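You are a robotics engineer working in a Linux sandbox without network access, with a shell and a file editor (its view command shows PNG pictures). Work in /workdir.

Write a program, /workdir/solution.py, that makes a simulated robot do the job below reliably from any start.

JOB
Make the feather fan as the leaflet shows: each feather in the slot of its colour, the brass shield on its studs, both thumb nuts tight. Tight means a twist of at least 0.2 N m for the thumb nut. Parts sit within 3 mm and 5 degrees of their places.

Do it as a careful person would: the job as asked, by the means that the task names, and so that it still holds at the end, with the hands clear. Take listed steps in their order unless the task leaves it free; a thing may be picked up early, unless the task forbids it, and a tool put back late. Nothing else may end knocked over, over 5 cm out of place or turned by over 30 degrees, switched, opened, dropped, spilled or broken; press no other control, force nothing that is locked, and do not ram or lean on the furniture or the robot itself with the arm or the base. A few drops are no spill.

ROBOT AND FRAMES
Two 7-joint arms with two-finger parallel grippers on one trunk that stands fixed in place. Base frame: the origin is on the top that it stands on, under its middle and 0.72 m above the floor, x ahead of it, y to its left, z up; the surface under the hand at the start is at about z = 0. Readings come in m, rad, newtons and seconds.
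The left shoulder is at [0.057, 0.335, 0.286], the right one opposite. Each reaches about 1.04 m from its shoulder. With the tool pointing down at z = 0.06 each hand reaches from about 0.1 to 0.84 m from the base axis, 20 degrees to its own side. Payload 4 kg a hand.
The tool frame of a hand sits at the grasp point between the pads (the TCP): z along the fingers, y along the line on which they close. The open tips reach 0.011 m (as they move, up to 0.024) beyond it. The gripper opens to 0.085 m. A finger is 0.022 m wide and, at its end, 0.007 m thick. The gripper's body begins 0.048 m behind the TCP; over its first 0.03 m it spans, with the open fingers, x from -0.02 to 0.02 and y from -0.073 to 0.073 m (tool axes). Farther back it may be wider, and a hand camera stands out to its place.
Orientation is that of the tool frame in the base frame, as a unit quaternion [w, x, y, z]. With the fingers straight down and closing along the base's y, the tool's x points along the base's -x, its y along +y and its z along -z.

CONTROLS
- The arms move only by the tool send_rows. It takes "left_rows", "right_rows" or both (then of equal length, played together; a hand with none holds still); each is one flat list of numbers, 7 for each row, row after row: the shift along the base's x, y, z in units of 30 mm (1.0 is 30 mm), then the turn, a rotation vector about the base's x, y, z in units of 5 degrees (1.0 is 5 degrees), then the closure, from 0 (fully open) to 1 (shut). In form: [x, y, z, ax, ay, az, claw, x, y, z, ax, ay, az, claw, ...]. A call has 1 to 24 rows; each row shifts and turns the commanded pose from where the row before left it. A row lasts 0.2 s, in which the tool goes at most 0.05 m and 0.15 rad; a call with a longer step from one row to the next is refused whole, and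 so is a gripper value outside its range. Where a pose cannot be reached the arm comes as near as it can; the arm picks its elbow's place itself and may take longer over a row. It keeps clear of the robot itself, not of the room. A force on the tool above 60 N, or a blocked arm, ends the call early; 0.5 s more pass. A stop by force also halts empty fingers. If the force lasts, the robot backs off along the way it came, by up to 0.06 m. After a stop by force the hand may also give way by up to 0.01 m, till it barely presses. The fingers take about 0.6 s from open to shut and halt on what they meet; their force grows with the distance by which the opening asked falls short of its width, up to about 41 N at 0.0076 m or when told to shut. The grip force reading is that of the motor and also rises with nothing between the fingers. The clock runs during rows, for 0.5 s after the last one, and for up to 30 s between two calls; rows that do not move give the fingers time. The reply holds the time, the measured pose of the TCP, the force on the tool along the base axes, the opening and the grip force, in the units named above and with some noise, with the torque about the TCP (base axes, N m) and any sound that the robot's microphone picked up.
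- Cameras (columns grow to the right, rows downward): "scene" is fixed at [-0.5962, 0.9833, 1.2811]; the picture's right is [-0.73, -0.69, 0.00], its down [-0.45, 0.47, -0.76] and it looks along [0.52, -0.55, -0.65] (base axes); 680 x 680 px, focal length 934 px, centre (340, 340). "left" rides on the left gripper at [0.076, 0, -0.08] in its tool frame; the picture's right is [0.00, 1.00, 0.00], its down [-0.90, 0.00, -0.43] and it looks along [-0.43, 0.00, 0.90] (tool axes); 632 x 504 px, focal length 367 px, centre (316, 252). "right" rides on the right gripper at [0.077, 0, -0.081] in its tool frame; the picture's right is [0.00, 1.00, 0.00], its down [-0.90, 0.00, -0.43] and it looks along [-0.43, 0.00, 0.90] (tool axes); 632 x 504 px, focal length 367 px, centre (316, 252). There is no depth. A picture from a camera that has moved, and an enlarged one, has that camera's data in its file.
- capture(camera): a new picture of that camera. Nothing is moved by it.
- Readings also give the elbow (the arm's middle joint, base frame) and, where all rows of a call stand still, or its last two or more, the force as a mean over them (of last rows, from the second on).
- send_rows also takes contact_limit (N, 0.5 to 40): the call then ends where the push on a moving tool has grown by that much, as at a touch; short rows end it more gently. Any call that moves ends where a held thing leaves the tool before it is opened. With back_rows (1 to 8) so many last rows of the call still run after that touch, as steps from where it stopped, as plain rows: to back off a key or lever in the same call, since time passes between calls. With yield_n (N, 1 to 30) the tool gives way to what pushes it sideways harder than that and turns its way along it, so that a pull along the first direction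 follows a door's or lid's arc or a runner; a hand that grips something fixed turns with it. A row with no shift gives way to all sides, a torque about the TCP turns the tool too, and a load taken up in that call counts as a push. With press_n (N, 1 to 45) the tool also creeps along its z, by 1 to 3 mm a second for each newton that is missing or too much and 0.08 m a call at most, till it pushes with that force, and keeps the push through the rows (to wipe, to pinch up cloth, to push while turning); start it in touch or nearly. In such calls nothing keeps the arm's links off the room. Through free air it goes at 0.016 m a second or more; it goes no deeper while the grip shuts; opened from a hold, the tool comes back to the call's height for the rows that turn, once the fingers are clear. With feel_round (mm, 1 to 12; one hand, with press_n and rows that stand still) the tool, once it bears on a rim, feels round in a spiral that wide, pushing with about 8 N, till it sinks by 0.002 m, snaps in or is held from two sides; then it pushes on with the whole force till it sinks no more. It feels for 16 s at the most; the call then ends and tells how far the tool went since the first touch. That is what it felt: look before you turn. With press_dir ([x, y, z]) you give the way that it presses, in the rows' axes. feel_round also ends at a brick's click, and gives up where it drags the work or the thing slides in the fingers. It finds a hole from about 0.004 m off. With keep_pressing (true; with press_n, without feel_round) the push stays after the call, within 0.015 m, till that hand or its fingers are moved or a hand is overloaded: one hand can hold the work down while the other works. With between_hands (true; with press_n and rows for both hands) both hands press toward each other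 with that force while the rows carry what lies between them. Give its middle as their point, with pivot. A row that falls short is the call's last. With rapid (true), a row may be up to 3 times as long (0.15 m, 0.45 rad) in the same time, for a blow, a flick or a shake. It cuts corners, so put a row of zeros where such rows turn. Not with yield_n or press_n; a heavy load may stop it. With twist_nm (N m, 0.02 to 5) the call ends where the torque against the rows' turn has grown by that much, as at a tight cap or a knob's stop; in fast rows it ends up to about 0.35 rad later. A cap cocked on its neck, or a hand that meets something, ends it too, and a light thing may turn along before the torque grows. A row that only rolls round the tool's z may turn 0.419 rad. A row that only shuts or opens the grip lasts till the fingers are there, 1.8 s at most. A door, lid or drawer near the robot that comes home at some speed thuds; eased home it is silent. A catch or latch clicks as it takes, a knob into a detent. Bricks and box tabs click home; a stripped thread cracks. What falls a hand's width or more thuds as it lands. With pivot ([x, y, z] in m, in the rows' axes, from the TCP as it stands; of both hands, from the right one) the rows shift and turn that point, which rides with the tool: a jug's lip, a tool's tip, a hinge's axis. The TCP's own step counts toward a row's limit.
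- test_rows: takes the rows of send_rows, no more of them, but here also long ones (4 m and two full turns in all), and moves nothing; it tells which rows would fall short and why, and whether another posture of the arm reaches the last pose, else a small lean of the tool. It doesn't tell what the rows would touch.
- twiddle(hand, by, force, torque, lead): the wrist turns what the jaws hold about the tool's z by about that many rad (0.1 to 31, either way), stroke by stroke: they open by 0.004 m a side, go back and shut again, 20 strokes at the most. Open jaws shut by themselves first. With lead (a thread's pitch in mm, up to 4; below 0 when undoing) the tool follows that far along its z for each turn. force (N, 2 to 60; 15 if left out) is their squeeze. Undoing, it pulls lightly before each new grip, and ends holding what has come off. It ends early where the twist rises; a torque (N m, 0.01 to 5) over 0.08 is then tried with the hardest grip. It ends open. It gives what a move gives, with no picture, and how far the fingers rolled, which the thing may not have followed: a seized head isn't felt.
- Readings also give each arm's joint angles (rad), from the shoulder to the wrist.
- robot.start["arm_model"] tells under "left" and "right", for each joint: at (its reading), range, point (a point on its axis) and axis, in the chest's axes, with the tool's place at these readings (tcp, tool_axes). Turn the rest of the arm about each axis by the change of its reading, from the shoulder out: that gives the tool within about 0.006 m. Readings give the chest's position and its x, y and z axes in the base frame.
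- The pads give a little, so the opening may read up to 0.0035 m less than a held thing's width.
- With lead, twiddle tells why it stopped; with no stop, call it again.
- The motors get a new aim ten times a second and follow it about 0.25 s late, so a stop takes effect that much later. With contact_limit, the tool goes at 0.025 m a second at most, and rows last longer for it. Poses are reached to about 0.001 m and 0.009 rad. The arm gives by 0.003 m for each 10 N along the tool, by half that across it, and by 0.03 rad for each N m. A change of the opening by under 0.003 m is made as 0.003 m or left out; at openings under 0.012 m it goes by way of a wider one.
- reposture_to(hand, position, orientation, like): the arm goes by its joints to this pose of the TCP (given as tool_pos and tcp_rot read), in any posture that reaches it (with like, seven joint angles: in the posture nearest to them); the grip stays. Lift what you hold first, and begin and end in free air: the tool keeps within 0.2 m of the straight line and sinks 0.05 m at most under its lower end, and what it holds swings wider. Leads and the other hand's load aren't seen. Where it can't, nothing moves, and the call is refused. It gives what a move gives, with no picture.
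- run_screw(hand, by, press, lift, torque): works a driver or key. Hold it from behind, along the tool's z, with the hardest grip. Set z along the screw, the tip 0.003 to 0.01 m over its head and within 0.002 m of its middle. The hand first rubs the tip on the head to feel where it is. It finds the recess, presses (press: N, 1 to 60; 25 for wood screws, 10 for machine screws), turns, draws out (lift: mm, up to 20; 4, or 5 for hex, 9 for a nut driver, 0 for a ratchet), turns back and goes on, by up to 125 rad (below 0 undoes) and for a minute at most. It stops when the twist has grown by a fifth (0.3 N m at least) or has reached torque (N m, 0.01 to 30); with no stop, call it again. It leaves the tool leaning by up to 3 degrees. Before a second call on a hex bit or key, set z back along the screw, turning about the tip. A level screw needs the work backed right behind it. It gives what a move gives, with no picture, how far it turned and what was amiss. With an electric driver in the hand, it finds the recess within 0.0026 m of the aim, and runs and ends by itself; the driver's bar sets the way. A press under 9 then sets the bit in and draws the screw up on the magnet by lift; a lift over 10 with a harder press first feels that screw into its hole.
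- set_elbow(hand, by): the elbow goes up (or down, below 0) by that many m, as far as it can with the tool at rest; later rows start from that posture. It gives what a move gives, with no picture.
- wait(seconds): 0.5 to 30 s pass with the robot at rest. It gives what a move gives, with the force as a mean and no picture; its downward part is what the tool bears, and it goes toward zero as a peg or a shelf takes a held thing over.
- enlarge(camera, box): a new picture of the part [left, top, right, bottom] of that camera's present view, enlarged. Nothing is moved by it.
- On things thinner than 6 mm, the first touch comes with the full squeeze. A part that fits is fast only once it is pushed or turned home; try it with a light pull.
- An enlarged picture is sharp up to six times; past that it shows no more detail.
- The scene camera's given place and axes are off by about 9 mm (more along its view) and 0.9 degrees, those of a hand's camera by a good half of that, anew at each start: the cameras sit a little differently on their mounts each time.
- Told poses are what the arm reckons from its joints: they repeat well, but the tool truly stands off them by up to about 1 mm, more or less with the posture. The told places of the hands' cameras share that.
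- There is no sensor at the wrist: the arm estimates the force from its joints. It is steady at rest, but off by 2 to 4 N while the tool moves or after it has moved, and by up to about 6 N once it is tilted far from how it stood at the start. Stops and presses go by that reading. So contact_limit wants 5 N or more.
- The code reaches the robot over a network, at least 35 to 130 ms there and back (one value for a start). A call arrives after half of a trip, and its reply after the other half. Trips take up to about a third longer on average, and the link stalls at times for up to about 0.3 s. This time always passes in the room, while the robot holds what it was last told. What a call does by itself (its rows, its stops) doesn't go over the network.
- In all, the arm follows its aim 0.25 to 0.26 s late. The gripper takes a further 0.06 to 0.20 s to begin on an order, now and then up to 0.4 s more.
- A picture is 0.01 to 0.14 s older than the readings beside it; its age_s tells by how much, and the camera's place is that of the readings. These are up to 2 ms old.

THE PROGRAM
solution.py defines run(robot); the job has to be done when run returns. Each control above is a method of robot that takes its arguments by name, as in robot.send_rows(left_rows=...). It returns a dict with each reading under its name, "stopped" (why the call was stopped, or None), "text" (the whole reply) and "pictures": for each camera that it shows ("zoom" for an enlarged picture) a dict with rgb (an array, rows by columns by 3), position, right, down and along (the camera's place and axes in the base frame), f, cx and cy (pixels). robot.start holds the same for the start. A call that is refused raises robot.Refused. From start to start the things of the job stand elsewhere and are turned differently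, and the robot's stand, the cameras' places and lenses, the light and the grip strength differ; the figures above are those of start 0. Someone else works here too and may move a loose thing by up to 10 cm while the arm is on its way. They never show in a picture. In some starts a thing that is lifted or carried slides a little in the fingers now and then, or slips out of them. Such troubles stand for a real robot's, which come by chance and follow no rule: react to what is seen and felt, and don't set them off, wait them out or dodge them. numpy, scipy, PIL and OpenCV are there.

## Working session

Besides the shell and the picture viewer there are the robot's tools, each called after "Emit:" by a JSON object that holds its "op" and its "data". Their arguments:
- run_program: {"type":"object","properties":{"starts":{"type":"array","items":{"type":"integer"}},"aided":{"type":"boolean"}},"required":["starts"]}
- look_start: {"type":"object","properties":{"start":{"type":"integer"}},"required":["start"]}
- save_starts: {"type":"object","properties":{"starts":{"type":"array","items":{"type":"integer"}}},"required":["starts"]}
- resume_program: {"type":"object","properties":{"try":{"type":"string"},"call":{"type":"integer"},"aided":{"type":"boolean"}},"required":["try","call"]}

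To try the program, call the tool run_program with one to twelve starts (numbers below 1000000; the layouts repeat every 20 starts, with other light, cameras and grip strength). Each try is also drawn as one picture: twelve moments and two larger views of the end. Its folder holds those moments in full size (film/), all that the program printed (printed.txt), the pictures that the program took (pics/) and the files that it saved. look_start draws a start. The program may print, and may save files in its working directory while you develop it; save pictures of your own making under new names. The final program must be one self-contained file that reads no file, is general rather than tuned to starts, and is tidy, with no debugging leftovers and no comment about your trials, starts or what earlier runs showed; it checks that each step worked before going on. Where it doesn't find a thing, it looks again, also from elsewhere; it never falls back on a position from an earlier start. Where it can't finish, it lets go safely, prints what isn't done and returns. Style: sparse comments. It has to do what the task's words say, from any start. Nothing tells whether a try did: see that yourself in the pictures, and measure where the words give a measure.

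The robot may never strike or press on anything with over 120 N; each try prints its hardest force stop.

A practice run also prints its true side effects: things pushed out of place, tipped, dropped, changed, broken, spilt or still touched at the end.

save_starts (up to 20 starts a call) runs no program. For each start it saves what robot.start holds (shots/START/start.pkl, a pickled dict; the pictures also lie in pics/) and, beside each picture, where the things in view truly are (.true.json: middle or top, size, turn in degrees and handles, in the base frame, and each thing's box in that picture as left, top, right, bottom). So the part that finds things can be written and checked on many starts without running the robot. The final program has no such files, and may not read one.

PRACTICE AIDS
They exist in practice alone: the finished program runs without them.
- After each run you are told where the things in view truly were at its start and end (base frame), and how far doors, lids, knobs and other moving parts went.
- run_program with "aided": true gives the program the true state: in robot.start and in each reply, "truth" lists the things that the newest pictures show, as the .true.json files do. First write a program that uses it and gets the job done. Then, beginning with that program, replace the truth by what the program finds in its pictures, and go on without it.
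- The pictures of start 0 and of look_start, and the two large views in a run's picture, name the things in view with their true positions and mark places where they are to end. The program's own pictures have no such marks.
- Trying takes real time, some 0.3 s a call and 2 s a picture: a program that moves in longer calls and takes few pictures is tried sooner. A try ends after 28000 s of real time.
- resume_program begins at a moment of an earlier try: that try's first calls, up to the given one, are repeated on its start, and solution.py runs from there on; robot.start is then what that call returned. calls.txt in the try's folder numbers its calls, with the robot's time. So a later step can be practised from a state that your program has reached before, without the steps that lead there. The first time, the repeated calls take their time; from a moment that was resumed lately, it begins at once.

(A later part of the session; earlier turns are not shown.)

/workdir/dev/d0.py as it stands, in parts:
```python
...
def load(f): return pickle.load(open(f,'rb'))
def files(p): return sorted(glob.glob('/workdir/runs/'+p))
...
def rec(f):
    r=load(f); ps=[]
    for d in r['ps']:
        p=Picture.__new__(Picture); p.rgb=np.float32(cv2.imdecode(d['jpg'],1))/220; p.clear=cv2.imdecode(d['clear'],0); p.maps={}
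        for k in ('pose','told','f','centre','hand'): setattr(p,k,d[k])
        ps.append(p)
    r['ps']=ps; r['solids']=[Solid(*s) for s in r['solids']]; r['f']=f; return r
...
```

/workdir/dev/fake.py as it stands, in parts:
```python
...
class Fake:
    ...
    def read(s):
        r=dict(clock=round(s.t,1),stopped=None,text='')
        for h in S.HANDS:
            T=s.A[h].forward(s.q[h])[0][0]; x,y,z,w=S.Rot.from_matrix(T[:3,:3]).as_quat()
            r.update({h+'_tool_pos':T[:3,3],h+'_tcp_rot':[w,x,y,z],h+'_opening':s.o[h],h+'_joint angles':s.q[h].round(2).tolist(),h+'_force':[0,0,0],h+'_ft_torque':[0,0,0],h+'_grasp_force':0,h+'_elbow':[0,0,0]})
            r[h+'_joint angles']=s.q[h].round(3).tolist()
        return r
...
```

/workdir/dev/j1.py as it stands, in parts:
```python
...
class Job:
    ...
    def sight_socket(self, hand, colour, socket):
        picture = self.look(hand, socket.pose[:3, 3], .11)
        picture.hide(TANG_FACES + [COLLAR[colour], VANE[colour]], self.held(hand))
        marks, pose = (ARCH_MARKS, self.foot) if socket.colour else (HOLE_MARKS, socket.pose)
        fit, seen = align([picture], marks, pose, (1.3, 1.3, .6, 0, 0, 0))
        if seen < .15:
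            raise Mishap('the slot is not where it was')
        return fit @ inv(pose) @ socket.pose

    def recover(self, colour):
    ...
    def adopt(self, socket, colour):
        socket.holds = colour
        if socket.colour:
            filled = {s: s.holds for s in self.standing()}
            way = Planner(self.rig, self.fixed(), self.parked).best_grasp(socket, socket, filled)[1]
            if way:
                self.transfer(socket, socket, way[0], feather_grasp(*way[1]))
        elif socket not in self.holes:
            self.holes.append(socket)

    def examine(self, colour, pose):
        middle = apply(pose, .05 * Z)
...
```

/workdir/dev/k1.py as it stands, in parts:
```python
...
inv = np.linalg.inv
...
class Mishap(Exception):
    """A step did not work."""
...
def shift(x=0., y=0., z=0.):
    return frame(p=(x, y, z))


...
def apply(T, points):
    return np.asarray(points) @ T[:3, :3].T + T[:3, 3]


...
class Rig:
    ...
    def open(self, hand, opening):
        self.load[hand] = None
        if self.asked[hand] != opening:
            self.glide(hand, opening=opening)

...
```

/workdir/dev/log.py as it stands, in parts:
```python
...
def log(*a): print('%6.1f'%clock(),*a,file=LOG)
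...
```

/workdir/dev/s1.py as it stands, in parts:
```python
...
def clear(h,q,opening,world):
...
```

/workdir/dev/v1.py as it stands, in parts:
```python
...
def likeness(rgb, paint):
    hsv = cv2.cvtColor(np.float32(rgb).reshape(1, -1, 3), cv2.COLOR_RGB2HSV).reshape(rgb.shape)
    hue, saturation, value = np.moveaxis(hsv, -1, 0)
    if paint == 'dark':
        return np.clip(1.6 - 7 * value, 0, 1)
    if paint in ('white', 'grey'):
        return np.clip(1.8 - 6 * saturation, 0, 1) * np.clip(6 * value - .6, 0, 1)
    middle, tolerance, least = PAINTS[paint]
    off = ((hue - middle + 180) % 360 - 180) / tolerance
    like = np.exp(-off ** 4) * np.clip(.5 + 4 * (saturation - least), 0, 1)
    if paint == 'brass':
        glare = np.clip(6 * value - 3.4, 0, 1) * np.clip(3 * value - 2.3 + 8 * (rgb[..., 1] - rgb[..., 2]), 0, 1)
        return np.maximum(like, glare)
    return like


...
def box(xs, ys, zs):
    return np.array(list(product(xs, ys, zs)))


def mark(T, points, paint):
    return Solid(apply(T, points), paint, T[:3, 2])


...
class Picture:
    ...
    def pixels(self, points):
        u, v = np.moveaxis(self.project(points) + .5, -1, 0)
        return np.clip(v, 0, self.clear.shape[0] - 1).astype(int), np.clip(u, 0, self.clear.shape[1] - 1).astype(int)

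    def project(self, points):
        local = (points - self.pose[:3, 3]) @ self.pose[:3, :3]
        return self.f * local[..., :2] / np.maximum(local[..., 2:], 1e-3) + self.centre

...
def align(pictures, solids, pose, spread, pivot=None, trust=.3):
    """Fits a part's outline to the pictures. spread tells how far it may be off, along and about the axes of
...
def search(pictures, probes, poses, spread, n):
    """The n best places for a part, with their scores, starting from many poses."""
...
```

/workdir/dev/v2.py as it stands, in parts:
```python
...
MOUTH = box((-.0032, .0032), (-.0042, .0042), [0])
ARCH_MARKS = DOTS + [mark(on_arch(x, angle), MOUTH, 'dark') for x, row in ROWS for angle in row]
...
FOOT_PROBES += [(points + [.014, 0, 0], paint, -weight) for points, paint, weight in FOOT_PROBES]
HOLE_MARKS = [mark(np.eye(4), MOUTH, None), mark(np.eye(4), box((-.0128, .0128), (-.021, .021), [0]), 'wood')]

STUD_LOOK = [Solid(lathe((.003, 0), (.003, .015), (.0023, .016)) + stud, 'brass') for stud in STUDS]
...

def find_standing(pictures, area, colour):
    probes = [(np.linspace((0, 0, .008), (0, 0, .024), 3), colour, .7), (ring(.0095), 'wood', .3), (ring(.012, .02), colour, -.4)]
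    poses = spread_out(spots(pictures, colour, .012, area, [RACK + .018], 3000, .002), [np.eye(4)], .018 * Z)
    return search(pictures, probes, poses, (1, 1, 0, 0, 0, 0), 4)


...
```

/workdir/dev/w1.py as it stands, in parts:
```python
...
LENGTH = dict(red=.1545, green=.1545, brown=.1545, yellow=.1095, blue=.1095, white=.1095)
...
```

View /workdir/pics/m.png

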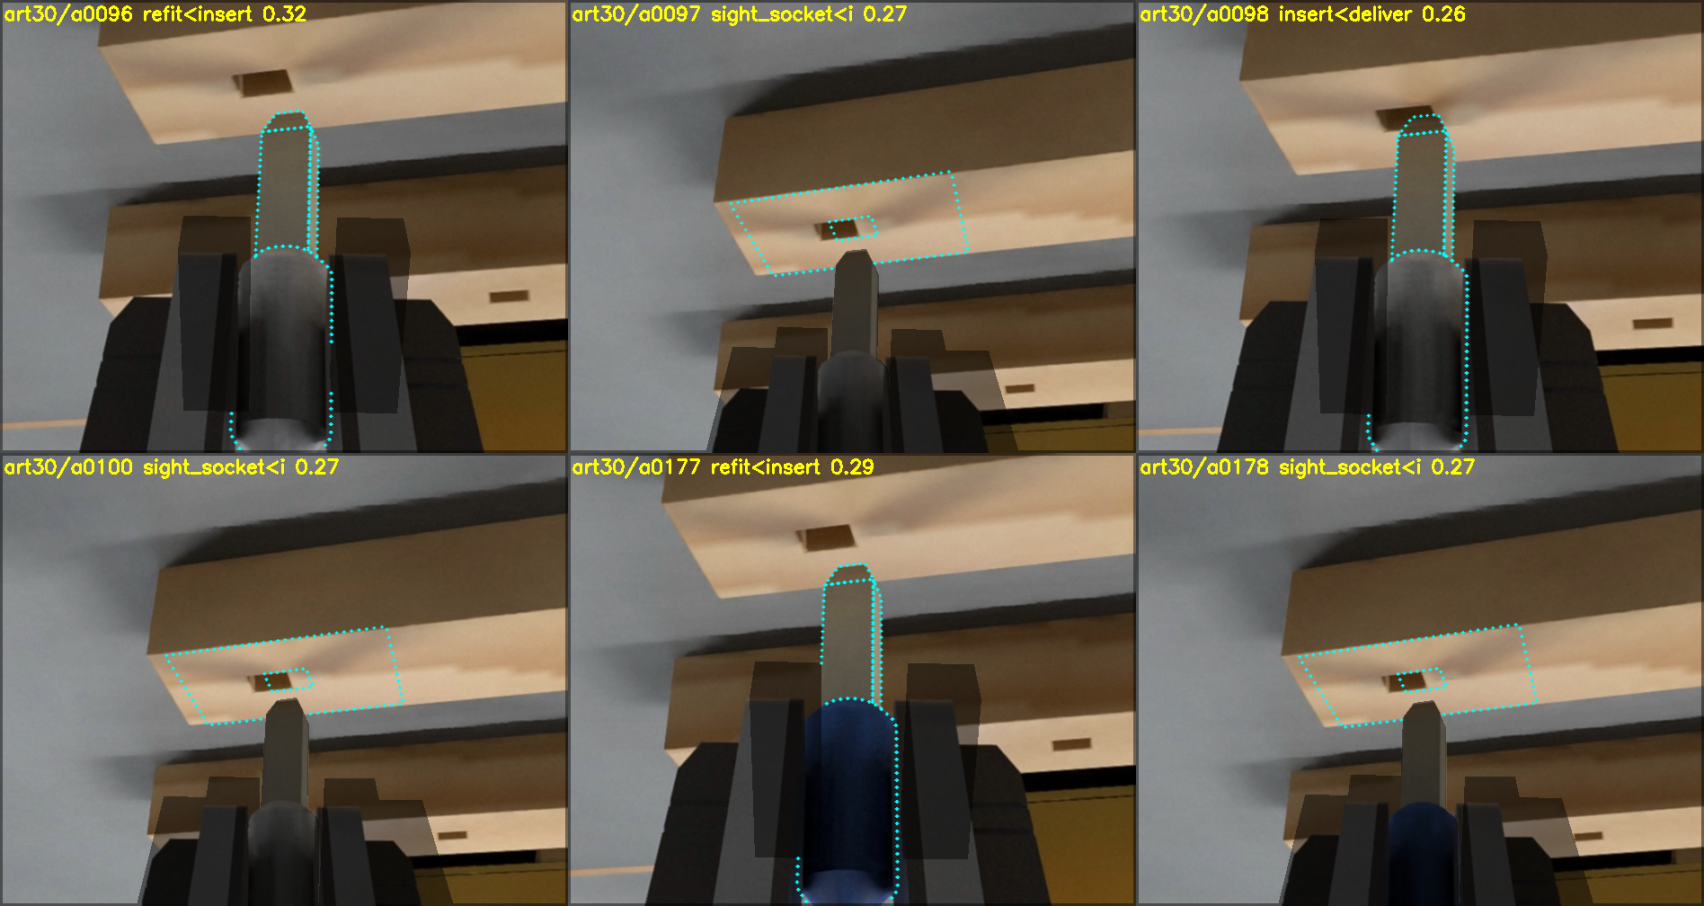

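```bash
cd /workdir/dev; cat > c18.py <<'E'
exec(open('d0.py').read())
import re
out=[]
for f in files('019_*/log.txt')+files('020_*/log.txt')+files('018_*/log.txt'):
    d=os.path.dirname(f); last=None
    for l in open(f):
        if '##' in l or ' # ' in l: last=None
        m=re.search(r'align (\d+) sight_socket',l)
        if m and last is None:
            last=1; r=load(d+'/a%04d.pkl'%int(m[1]))
            if len(r['solids'])==2: out.append(d+'/a%04d.pkl'%int(m[1]))
print(len(out)); pickle.dump(out,open('/tmp/holes.pkl','wb'))
M=mark(np.eye(4),MOUTH,None); W=mark(np.eye(4), box((-.0128, .0128), (-.021, .021), [0]), 'wood'); W2=mark(np.eye(4), box((-.0128, .0128), (-.06, .06), [0]), 'wood')
rng=np.random.default_rng(0)
for f in out:
    r=rec(f); s=f[-20:-4]+' old %s %.2f'%((inv(r['pose'])@r['out'])[:3,3].round(4)*1000,r['seen'])
    for marks,sp in (([M]*3+[W2],(2,2.5,.6,0,0,0)),):
        res=[]
        for k in range(5):
            P=r['pose']@shift(*rng.uniform(-.003,.003,2)*(k>0))
            T,seen=align(r['ps'],marks,P,sp); res.append(np.r_[(inv(r['pose'])@T)[:3,3]*1000,seen])
        res=np.array(res); s+=' | new %s sd %s'%(res[0].round(2),res.std(0)[:3].round(1))
    print(s)
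E
python c18.py
```

```text
35
19_start21/a0076 old [-0.6 -0.5  0.8] 0.36 | new [-0.48 -1.62  0.46  0.33] sd [0.2 0.6 0.3]
19_start21/a0090 old [-0.8 -0.5  0.3] 0.46 | new [-1.09 -0.56  0.13  0.49] sd [0.2 0.9 0.1]
19_start21/a0114 old [-0.6 -0.3  0.1] 0.35 | new [-1.05 -0.14  0.14  0.35] sd [0.1 0.  0.1]
19_start21/a0126 old [-1.5  0.4  0.5] 0.35 | new [-1.41 -0.72  0.09  0.34] sd [0. 0. 0.]
19_start22/a0066 old [ 0.3 -0.4  0.6] 0.36 | new [ 0.43 -1.46  0.21  0.34] sd [0.1 0.3 0.1]
19_start22/a0077 old [-0.4 -0.4  0.5] 0.38 | new [-0.79 -0.48  0.2   0.41] sd [0.2 0.8 0.1]
19_start23/a0085 old [-0.1 -1.3  0.4] 0.31 | new [-0.31 -1.81  0.19  0.32] sd [0.  0.1 0. ]
19_start23/a0104 old [ 0.  -0.4  0.1] 0.30 | new [-1.07 -0.25  0.09  0.29] sd [0.6 0.3 0.1]
19_start24/a0094 old [ 0.3 -0.4  0.1] 0.38 | new [-0.05 -1.24 -0.27  0.35] sd [0.1 0.4 0.2]
19_start24/a0110 old [-0.  -0.3  0.2] 0.39 | new [ 0.02 -0.43 -0.11  0.34] sd [0.7 0.1 0.1]
19_start24/a0169 old [-0.5 -0.2  0.4] 0.43 | new [-0.56 -0.28  0.1   0.35] sd [0.3 0.1 0.2]
19_start24/a0209 old [ 0.1 -0.5  0.2] 0.48 | new [-0.06 -0.62  0.04  0.39] sd [0.2 1.6 0.1]
19_start24/a0255 old [-0.8  0.4  0.3] 0.43 | new [-0.76  0.45  0.12  0.36] sd [0.4 0.3 0.2]
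19_start25/a0080 old [0.2 0.7 0.4] 0.46 | new [0.38 1.16 0.68 0.42] sd [0.  0.1 0.1]
19_start25/a0091 old [0.2 1.  0.3] 0.31 | new [0.15 0.76 0.21 0.38] sd [2.1 1.  0.5]
20_start30/a0064 old [ 0.6 -0.4  0.1] 0.33 | new [ 0.65 -0.65 -0.02  0.3 ] sd [0.2 0.3 0.2]
20_start30/a0079 old [-0.3 -0.1  0.1] 0.35 | new [-0.06 -0.14  0.    0.31] sd [0.6 0.  0.1]
20_start30/a0097 old [0.4 0.2 0.1] 0.27 | new [-0.05  3.87 -0.13  0.3 ] sd [0.3 3.3 0.1]
20_start30/a0134 old [0.6 0.3 0.2] 0.37 | new [ 0.56  2.61 -0.13  0.35] sd [0.7 1.4 0.1]
20_start30/a0172 old [0.4 0.2 0. ] 0.40 | new [ 0.47  0.28 -0.06  0.34] sd [1.  0.  0.3]
20_start30/a0178 old [ 0.3  0.3 -0. ] 0.27 | new [-0.14 -4.22 -0.02  0.18] sd [0.2 4.1 0.1]
20_start30/a0218 old [-0.4  0.5  0.2] 0.40 | new [-1.13  0.43  0.11  0.32] sd [0.3 0.5 0.2]
20_start30/a0224 old [ 0.1 -0.1  0.1] 0.39 | new [-0.78 -0.38 -0.19  0.32] sd [0.2 0.1 0.2]
20_start30/a0236 old [ 0.4 -1.   0.2] 0.31 | new [ 0.49 -1.36  0.13  0.29] sd [0.3 0.1 0. ]
20_start31/a0056 old [ 0.6 -0.7  0.1] 0.35 | new [ 1.02 -1.07  0.06  0.31] sd [0.3 0.1 0.1]
20_start31/a0068 old [ 0.2 -0.  -0. ] 0.37 | new [-0.64  0.69  0.06  0.32] sd [0.2 0.3 0.1]
20_start31/a0102 old [0.3 1.3 0.3] 0.34 | new [-0.27  2.2   0.05  0.26] sd [0.6 3.3 0.1]
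20_start31/a0120 old [ 0.1 -0.8  0.2] 0.34 | new [ 0.31 -1.33  0.04  0.31] sd [0.4 0.6 0.3]
20_start32/a0056 old [-0.1 -0.5 -0. ] 0.29 | new [-0.33 -0.59 -0.15  0.3 ] sd [0.1 0.3 0.2]
20_start32/a0077 old [-0.2  0.   0. ] 0.28 | new [-0.26 -0.02 -0.03  0.27] sd [0.1 0.2 0.1]
20_start32/a0089 old [0.1 0.1 0. ] 0.25 | new [ 0.73 -0.22 -0.18  0.32] sd [0.9 0.3 0.1]
20_start33/a0065 old [ 0.2 -0.7  0.6] 0.36 | new [ 0.4  -1.57  0.29  0.32] sd [0.  0.1 0. ]
20_start33/a0077 old [-0.1 -0.3  0.5] 0.42 | new [-0.44 -0.48  0.16  0.4 ] sd [0.2 0.  0.1]
20_start33/a0095 old [ 0.6 -0.6  0. ] 0.43 | new [ 0.08 -0.5  -0.11  0.37] sd [0.2 0.1 0.2]
20_start33/a0107 old [-1.6 -0.3  0.7] 0.34 | new [-1.47 -1.05  0.45  0.31] sd [0.1 0.2 0.1]
```

```bash
cd /workdir/dev; cat > c18.py <<'E'
exec(open('d0.py').read())
out=load('/tmp/holes.pkl')
_lk=likeness
def likeness(rgb,paint):
    return 1-rgb.mean(-1) if paint=='shade' else _lk(rgb,paint)
M=mark(np.eye(4),MOUTH,None); W2=mark(np.eye(4), box((-.0128, .0128), (-.06, .06), [0]), 'wood')
RIM=np.array([(x,y,0) for x,y in product((-1,-.5,0,.5,1),repeat=2) if max(abs(x),abs(y))==1])*MOUTH.max(0)
PR=[(np.vstack([RIM*.8,RIM*.4]),'shade',1),(np.vstack([RIM*1.25,RIM*1.5]),'shade',-1)]
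rng=np.random.default_rng(0); rs=[]
for f in out:
    r=rec(f); s=f[-20:-4]+' old %s'%((inv(r['pose'])@r['out'])[:3,3].round(4)*1000)
    res=[]
    for k in range(4):
        P=r['pose']@shift(*rng.uniform(-.002,.002,2)*(k>0))
        grid=np.array([P@shift(x,y) for x,y in product(np.arange(-.006,.0061,.001),repeat=2)])
        sc,T0=search(r['ps'],PR,grid,(.5,.5,0,0,0,0),1)[0]
        T,seen=align(r['ps'],[M,M,W2],T0,(.6,.6,.5,0,0,0)); res.append(np.r_[(inv(r['pose'])@T0)[:2,3]*1000,sc,(inv(r['pose'])@T)[:3,3]*1000,seen])
        if k==0: r['out']=T; r['solids']=[M]; r['seen']=sc; rs.append(r)
    res=np.array(res); print(s,' | new %s sd %s'%(res[0].round(2),res.std(0)[3:6].round(1)))
ims=[]
for r in rs:
    p=r['ps'][0]; im=np.clip(p.rgb*255*1.1,0,255).astype(np.uint8); u=p.project(r['out'][:3,3]).astype(int)
    im=np.pad(im,((100,100),(100,100),(0,0)))[u[1]+100-40:u[1]+100+40,u[0]+100-50:u[0]+100+50]; im=cv2.resize(im,None,fx=2.4,fy=2.4,interpolation=cv2.INTER_CUBIC)
    c=(p.project(apply(r['out'],MOUTH[[0,1,3,2]]))-u+[50,40]+.5)*2.4-.5
    for q in c: cv2.circle(im,tuple(q.astype(int)),2,(0,255,255),-1)
    ims.append(im)
cv2.imwrite('/workdir/pics/m.png',np.vstack([np.hstack(ims[i:i+7]) for i in range(0,35,7)])[...,::-1])
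E
python c18.py
```

```text
19_start21/a0076 old [-0.6 -0.5  0.8]  | new [-0.95 -2.01  0.25 -0.68 -2.21  0.19  0.29] sd [0. 0. 0.]
19_start21/a0090 old [-0.8 -0.5  0.3]  | new [-1.35 -0.38  0.29 -1.18 -0.59  0.05  0.51] sd [0.1 0.  0. ]
19_start21/a0114 old [-0.6 -0.3  0.1]  | new [-0.92 -0.4   0.45 -1.02 -0.19  0.17  0.32] sd [0. 0. 0.]
19_start21/a0126 old [-1.5  0.4  0.5]  | new [-1.69 -0.6   0.23 -1.4  -0.7   0.11  0.3 ] sd [0. 0. 0.]
19_start22/a0066 old [ 0.3 -0.4  0.6]  | new [-0.1  -1.72  0.27  0.29 -1.9   0.01  0.3 ] sd [0. 0. 0.]
19_start22/a0077 old [-0.4 -0.4  0.5]  | new [-1.45 -0.12  0.25 -1.09 -0.52  0.    0.39] sd [0.1 0.  0.1]
19_start23/a0085 old [-0.1 -1.3  0.4]  | new [-0.04 -2.    0.25 -0.31 -1.9   0.14  0.27] sd [0.2 0.1 0. ]
19_start23/a0104 old [ 0.  -0.4  0.1]  | new [-0.34  0.05  0.24 -0.75 -0.14  0.28  0.25] sd [0. 0. 0.]
19_start24/a0094 old [ 0.3 -0.4  0.1]  | new [ 0.36 -0.57  0.19  0.14 -0.62  0.05  0.3 ] sd [0.  0.1 0. ]
19_start24/a0110 old [-0.  -0.3  0.2]  | new [-0.23 -0.1   0.21 -0.11 -0.42 -0.18  0.32] sd [0. 0. 0.]
19_start24/a0169 old [-0.5 -0.2  0.4]  | new [-1.55 -0.05  0.22 -1.31 -0.4  -0.26  0.35] sd [0.1 0.  0. ]
19_start24/a0209 old [ 0.1 -0.5  0.2]  | new [-0.83 -0.14  0.22 -0.56 -0.67 -0.14  0.38] sd [0. 0. 0.]
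19_start24/a0255 old [-0.8  0.4  0.3]  | new [-1.67 -0.06  0.2  -1.49 -0.11 -0.26  0.36] sd [0. 0. 0.]
19_start25/a0080 old [0.2 0.7 0.4]  | new [ 0.1  -0.1   0.22  0.16  0.34  0.31  0.37] sd [0. 0. 0.]
19_start25/a0091 old [0.2 1.  0.3]  | new [0.49 0.6  0.15 0.19 0.6  0.15 0.37] sd [0.  0.1 0. ]
20_start30/a0064 old [ 0.6 -0.4  0.1]  | new [ 0.28 -0.28  0.2   0.65 -0.53  0.05  0.26] sd [0. 0. 0.]
20_start30/a0079 old [-0.3 -0.1  0.1]  | new [-0.46  0.29  0.24 -0.26 -0.11 -0.13  0.29] sd [0. 0. 0.]
20_start30/a0097 old [0.4 0.2 0.1]  | new [0.51 3.78 0.34 0.32 3.79 0.16 0.26] sd [0. 0. 0.]
20_start30/a0134 old [0.6 0.3 0.2]  | new [ 0.21  2.68  0.28  0.41  2.66 -0.2   0.34] sd [0. 0. 0.]
20_start30/a0172 old [0.4 0.2 0. ]  | new [-0.21  0.68  0.27 -0.01  0.33 -0.24  0.32] sd [0.1 0.  0. ]
20_start30/a0178 old [ 0.3  0.3 -0. ]  | new [0.55 3.83 0.33 0.39 4.04 0.1  0.26] sd [0. 0. 0.]
20_start30/a0218 old [-0.4  0.5  0.2]  | new [-1.17  0.89  0.33 -1.27  0.97  0.01  0.29] sd [0.1 0.  0. ]
20_start30/a0224 old [ 0.1 -0.1  0.1]  | new [-0.18  0.06  0.27 -0.31 -0.23  0.13  0.28] sd [0. 0. 0.]
20_start30/a0236 old [ 0.4 -1.   0.2]  | new [ 0.07 -1.26  0.2  -0.17 -1.31  0.12  0.25] sd [0. 0. 0.]
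20_start31/a0056 old [ 0.6 -0.7  0.1]  | new [ 0.55 -0.96  0.21  0.97 -1.09  0.04  0.27] sd [0. 0. 0.]
20_start31/a0068 old [ 0.2 -0.  -0. ]  | new [ 0.05  0.34  0.25 -0.26  0.22  0.3   0.31] sd [0.  0.2 0. ]
20_start31/a0102 old [0.3 1.3 0.3]  | new [ 0.11  1.76  0.29 -0.02  2.11  0.23  0.24] sd [0.1 0.  0.1]
20_start31/a0120 old [ 0.1 -0.8  0.2]  | new [-0.15 -1.1   0.21  0.26 -1.3   0.05  0.27] sd [0. 0. 0.]
20_start32/a0056 old [-0.1 -0.5 -0. ]  | new [-0.18 -0.05  0.21 -0.23 -0.26  0.03  0.26] sd [0. 0. 0.]
20_start32/a0077 old [-0.2  0.   0. ]  | new [-0.02  0.3   0.24 -0.16  0.24  0.14  0.23] sd [0. 0. 0.]
20_start32/a0089 old [0.1 0.1 0. ]  | new [-0.95  0.47  0.14 -0.77  0.51  0.19  0.26] sd [0. 0. 0.]
20_start33/a0065 old [ 0.2 -0.7  0.6]  | new [-0.06 -1.84  0.21  0.18 -1.92  0.09  0.29] sd [0.  0.1 0. ]
20_start33/a0077 old [-0.1 -0.3  0.5]  | new [-0.99 -0.18  0.25 -0.71 -0.48  0.    0.4 ] sd [0. 0. 0.]
20_start33/a0095 old [ 0.6 -0.6  0. ]  | new [ 0.52 -0.9   0.33  0.42 -0.62  0.19  0.34] sd [0. 0. 0.]
20_start33/a0107 old [-1.6 -0.3  0.7]  | new [-2.06 -1.42  0.21 -1.67 -1.5   0.23  0.28] sd [0.1 0.2 0.1]
```

View /workdir/pics/m.png

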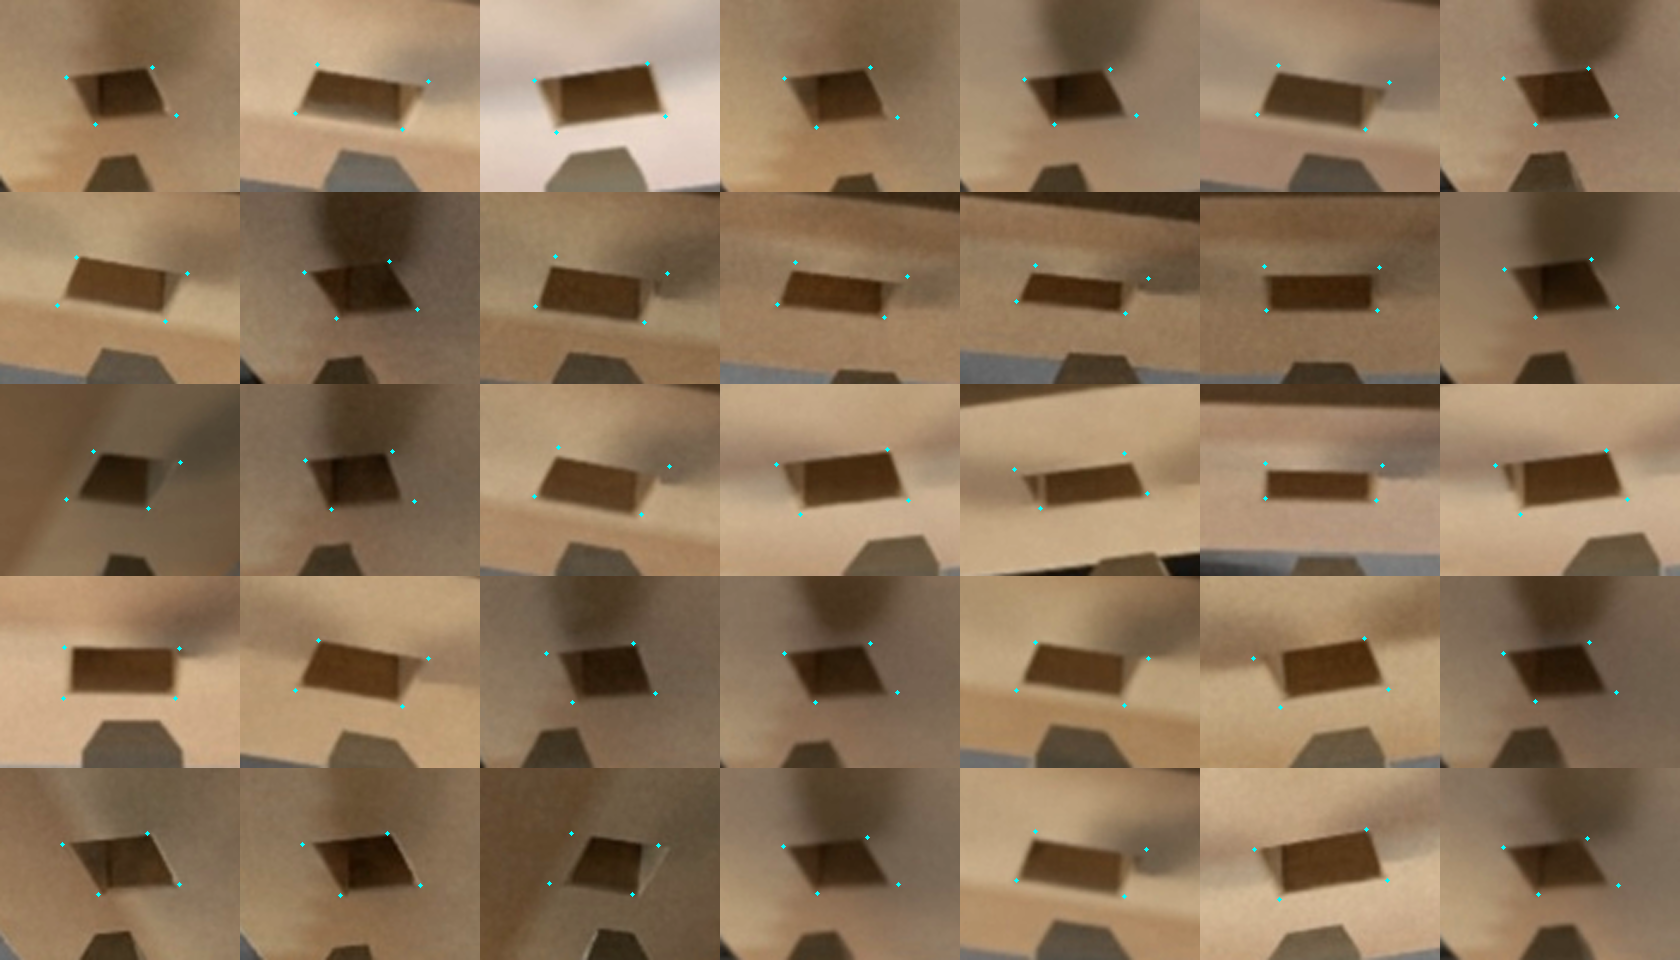

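```bash
cd /workdir/dev; python - <<'E'
import re
s=open('v1.py').read()
s=s.replace("""    if paint in ('white', 'grey'):""","""    if paint == 'shade':
        return 1 - value
    if paint in ('white', 'grey'):""")
open('v1.py','w').write(s)
s=open('v2.py').read()
s=s.replace("""HOLE_MARKS = [mark(np.eye(4), MOUTH, None), mark(np.eye(4), box((-.0128, .0128), (-.021, .021), [0]), 'wood')]
""","""HOLE_MARKS = 2 * [mark(np.eye(4), .94 * MOUTH, None)] + [mark(np.eye(4), box((-.0128, .0128), (-.06, .06), [0]), 'wood')]
RIM = np.vstack([np.linspace(MOUTH[a], MOUTH[b], 4, endpoint=False) for a, b in ((0, 1), (1, 3), (3, 2), (2, 0))])
HOLE_PROBES = [(np.vstack([.4 * RIM, .75 * RIM]), 'shade', 1), (np.vstack([1.2 * RIM, 1.45 * RIM]), 'shade', -1)]
""")
s=s.replace("""def find_standing(""","""def find_hole(pictures, pose):
    poses = np.array([pose @ shift(x, y) for x, y in product(np.linspace(-.006, .006, 13), repeat=2)])
    return search(pictures, HOLE_PROBES, poses, (.5, .5, 0, 0, 0, 0), 1)[0][1]


def find_standing(""")
open('v2.py','w').write(s)
s=open('j1.py').read()
s=s.replace("""        marks, pose = (ARCH_MARKS, self.foot) if socket.colour else (HOLE_MARKS, socket.pose)
        fit, seen = align([picture], marks, pose, (1.3, 1.3, .6, 0, 0, 0))
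        if seen < .15:
            raise Mishap('the slot is not where it was')
        return fit @ inv(pose) @ socket.pose
""","""        if socket.colour:
            foot, seen = align([picture], ARCH_MARKS, self.foot, (1.3, 1.3, .6, 0, 0, 0))
            seat = foot @ inv(self.foot) @ socket.pose
        else:
            seat, seen = align([picture], HOLE_MARKS, find_hole([picture], socket.pose), (.6, .6, .5, 0, 0, 0))
        if seen < .15:
            raise Mishap('the slot is not where it was')
        return seat
""")
open('j1.py','w').write(s)
E
cat c16.py; cat > c19.py <<'E'
exec(open('d0.py').read())
fs=files('020_*/p0*.pkl'); print(len(fs)); ims=[]
for f in fs:
    r=rec(f); p=r['ps'][1]
    pts=apply(r['pose'],np.linspace((0,0,-.02),(0,0,LENGTH[r['colour']]),20)); c=p.clear[p.pixels(pts)].mean()
    if c>.3:
        im=np.clip(p.rgb*255*1.2*(.55+.45*p.clear[...,None]),0,255).astype(np.uint8)
        for q in p.project(pts[[0,-1]]): cv2.circle(im,tuple(q.astype(int)),4,(0,255,255),1)
        u=int(np.clip(p.project(pts).mean(0)[0],110,im.shape[1]-110)); im=im[:,u-110:u+110].copy(); im=cv2.resize(im,(220,504))
        cv2.putText(im,f[-12:-4]+r['hand'][0],(4,22),0,.6,(255,255,0),2); ims.append(im)
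print(len(ims))
ims=ims[:27]
while len(ims)%9: ims.append(ims[0]*0)
cv2.imwrite('/workdir/pics/m.png',np.vstack([np.hstack(ims[i:i+9]) for i in range(0,len(ims),9)])[...,::-1])
E
python c19.py
```

```text
exec(open('d0.py').read())
ims=[]
for f in files('020_start%s/p*.pkl'%sys.argv[1]):
    r=rec(f); p=r['ps'][1]; im=zoomed(p,None,None); 
    for z in (-TANG,LENGTH[r['colour']]): cv2.drawMarker(im,tuple(p.project(apply(r['pose'],z*Z)).astype(int)),(255,0,255),cv2.MARKER_CROSS,14,2)
    cv2.putText(im,'%s %s %s f%d'%(f[-8:-4],r['hand'],r['colour'],p.f),(4,22),0,.8,(255,255,0),2); ims.append(im)
montage(ims[:16],4,.7)
65
34
```

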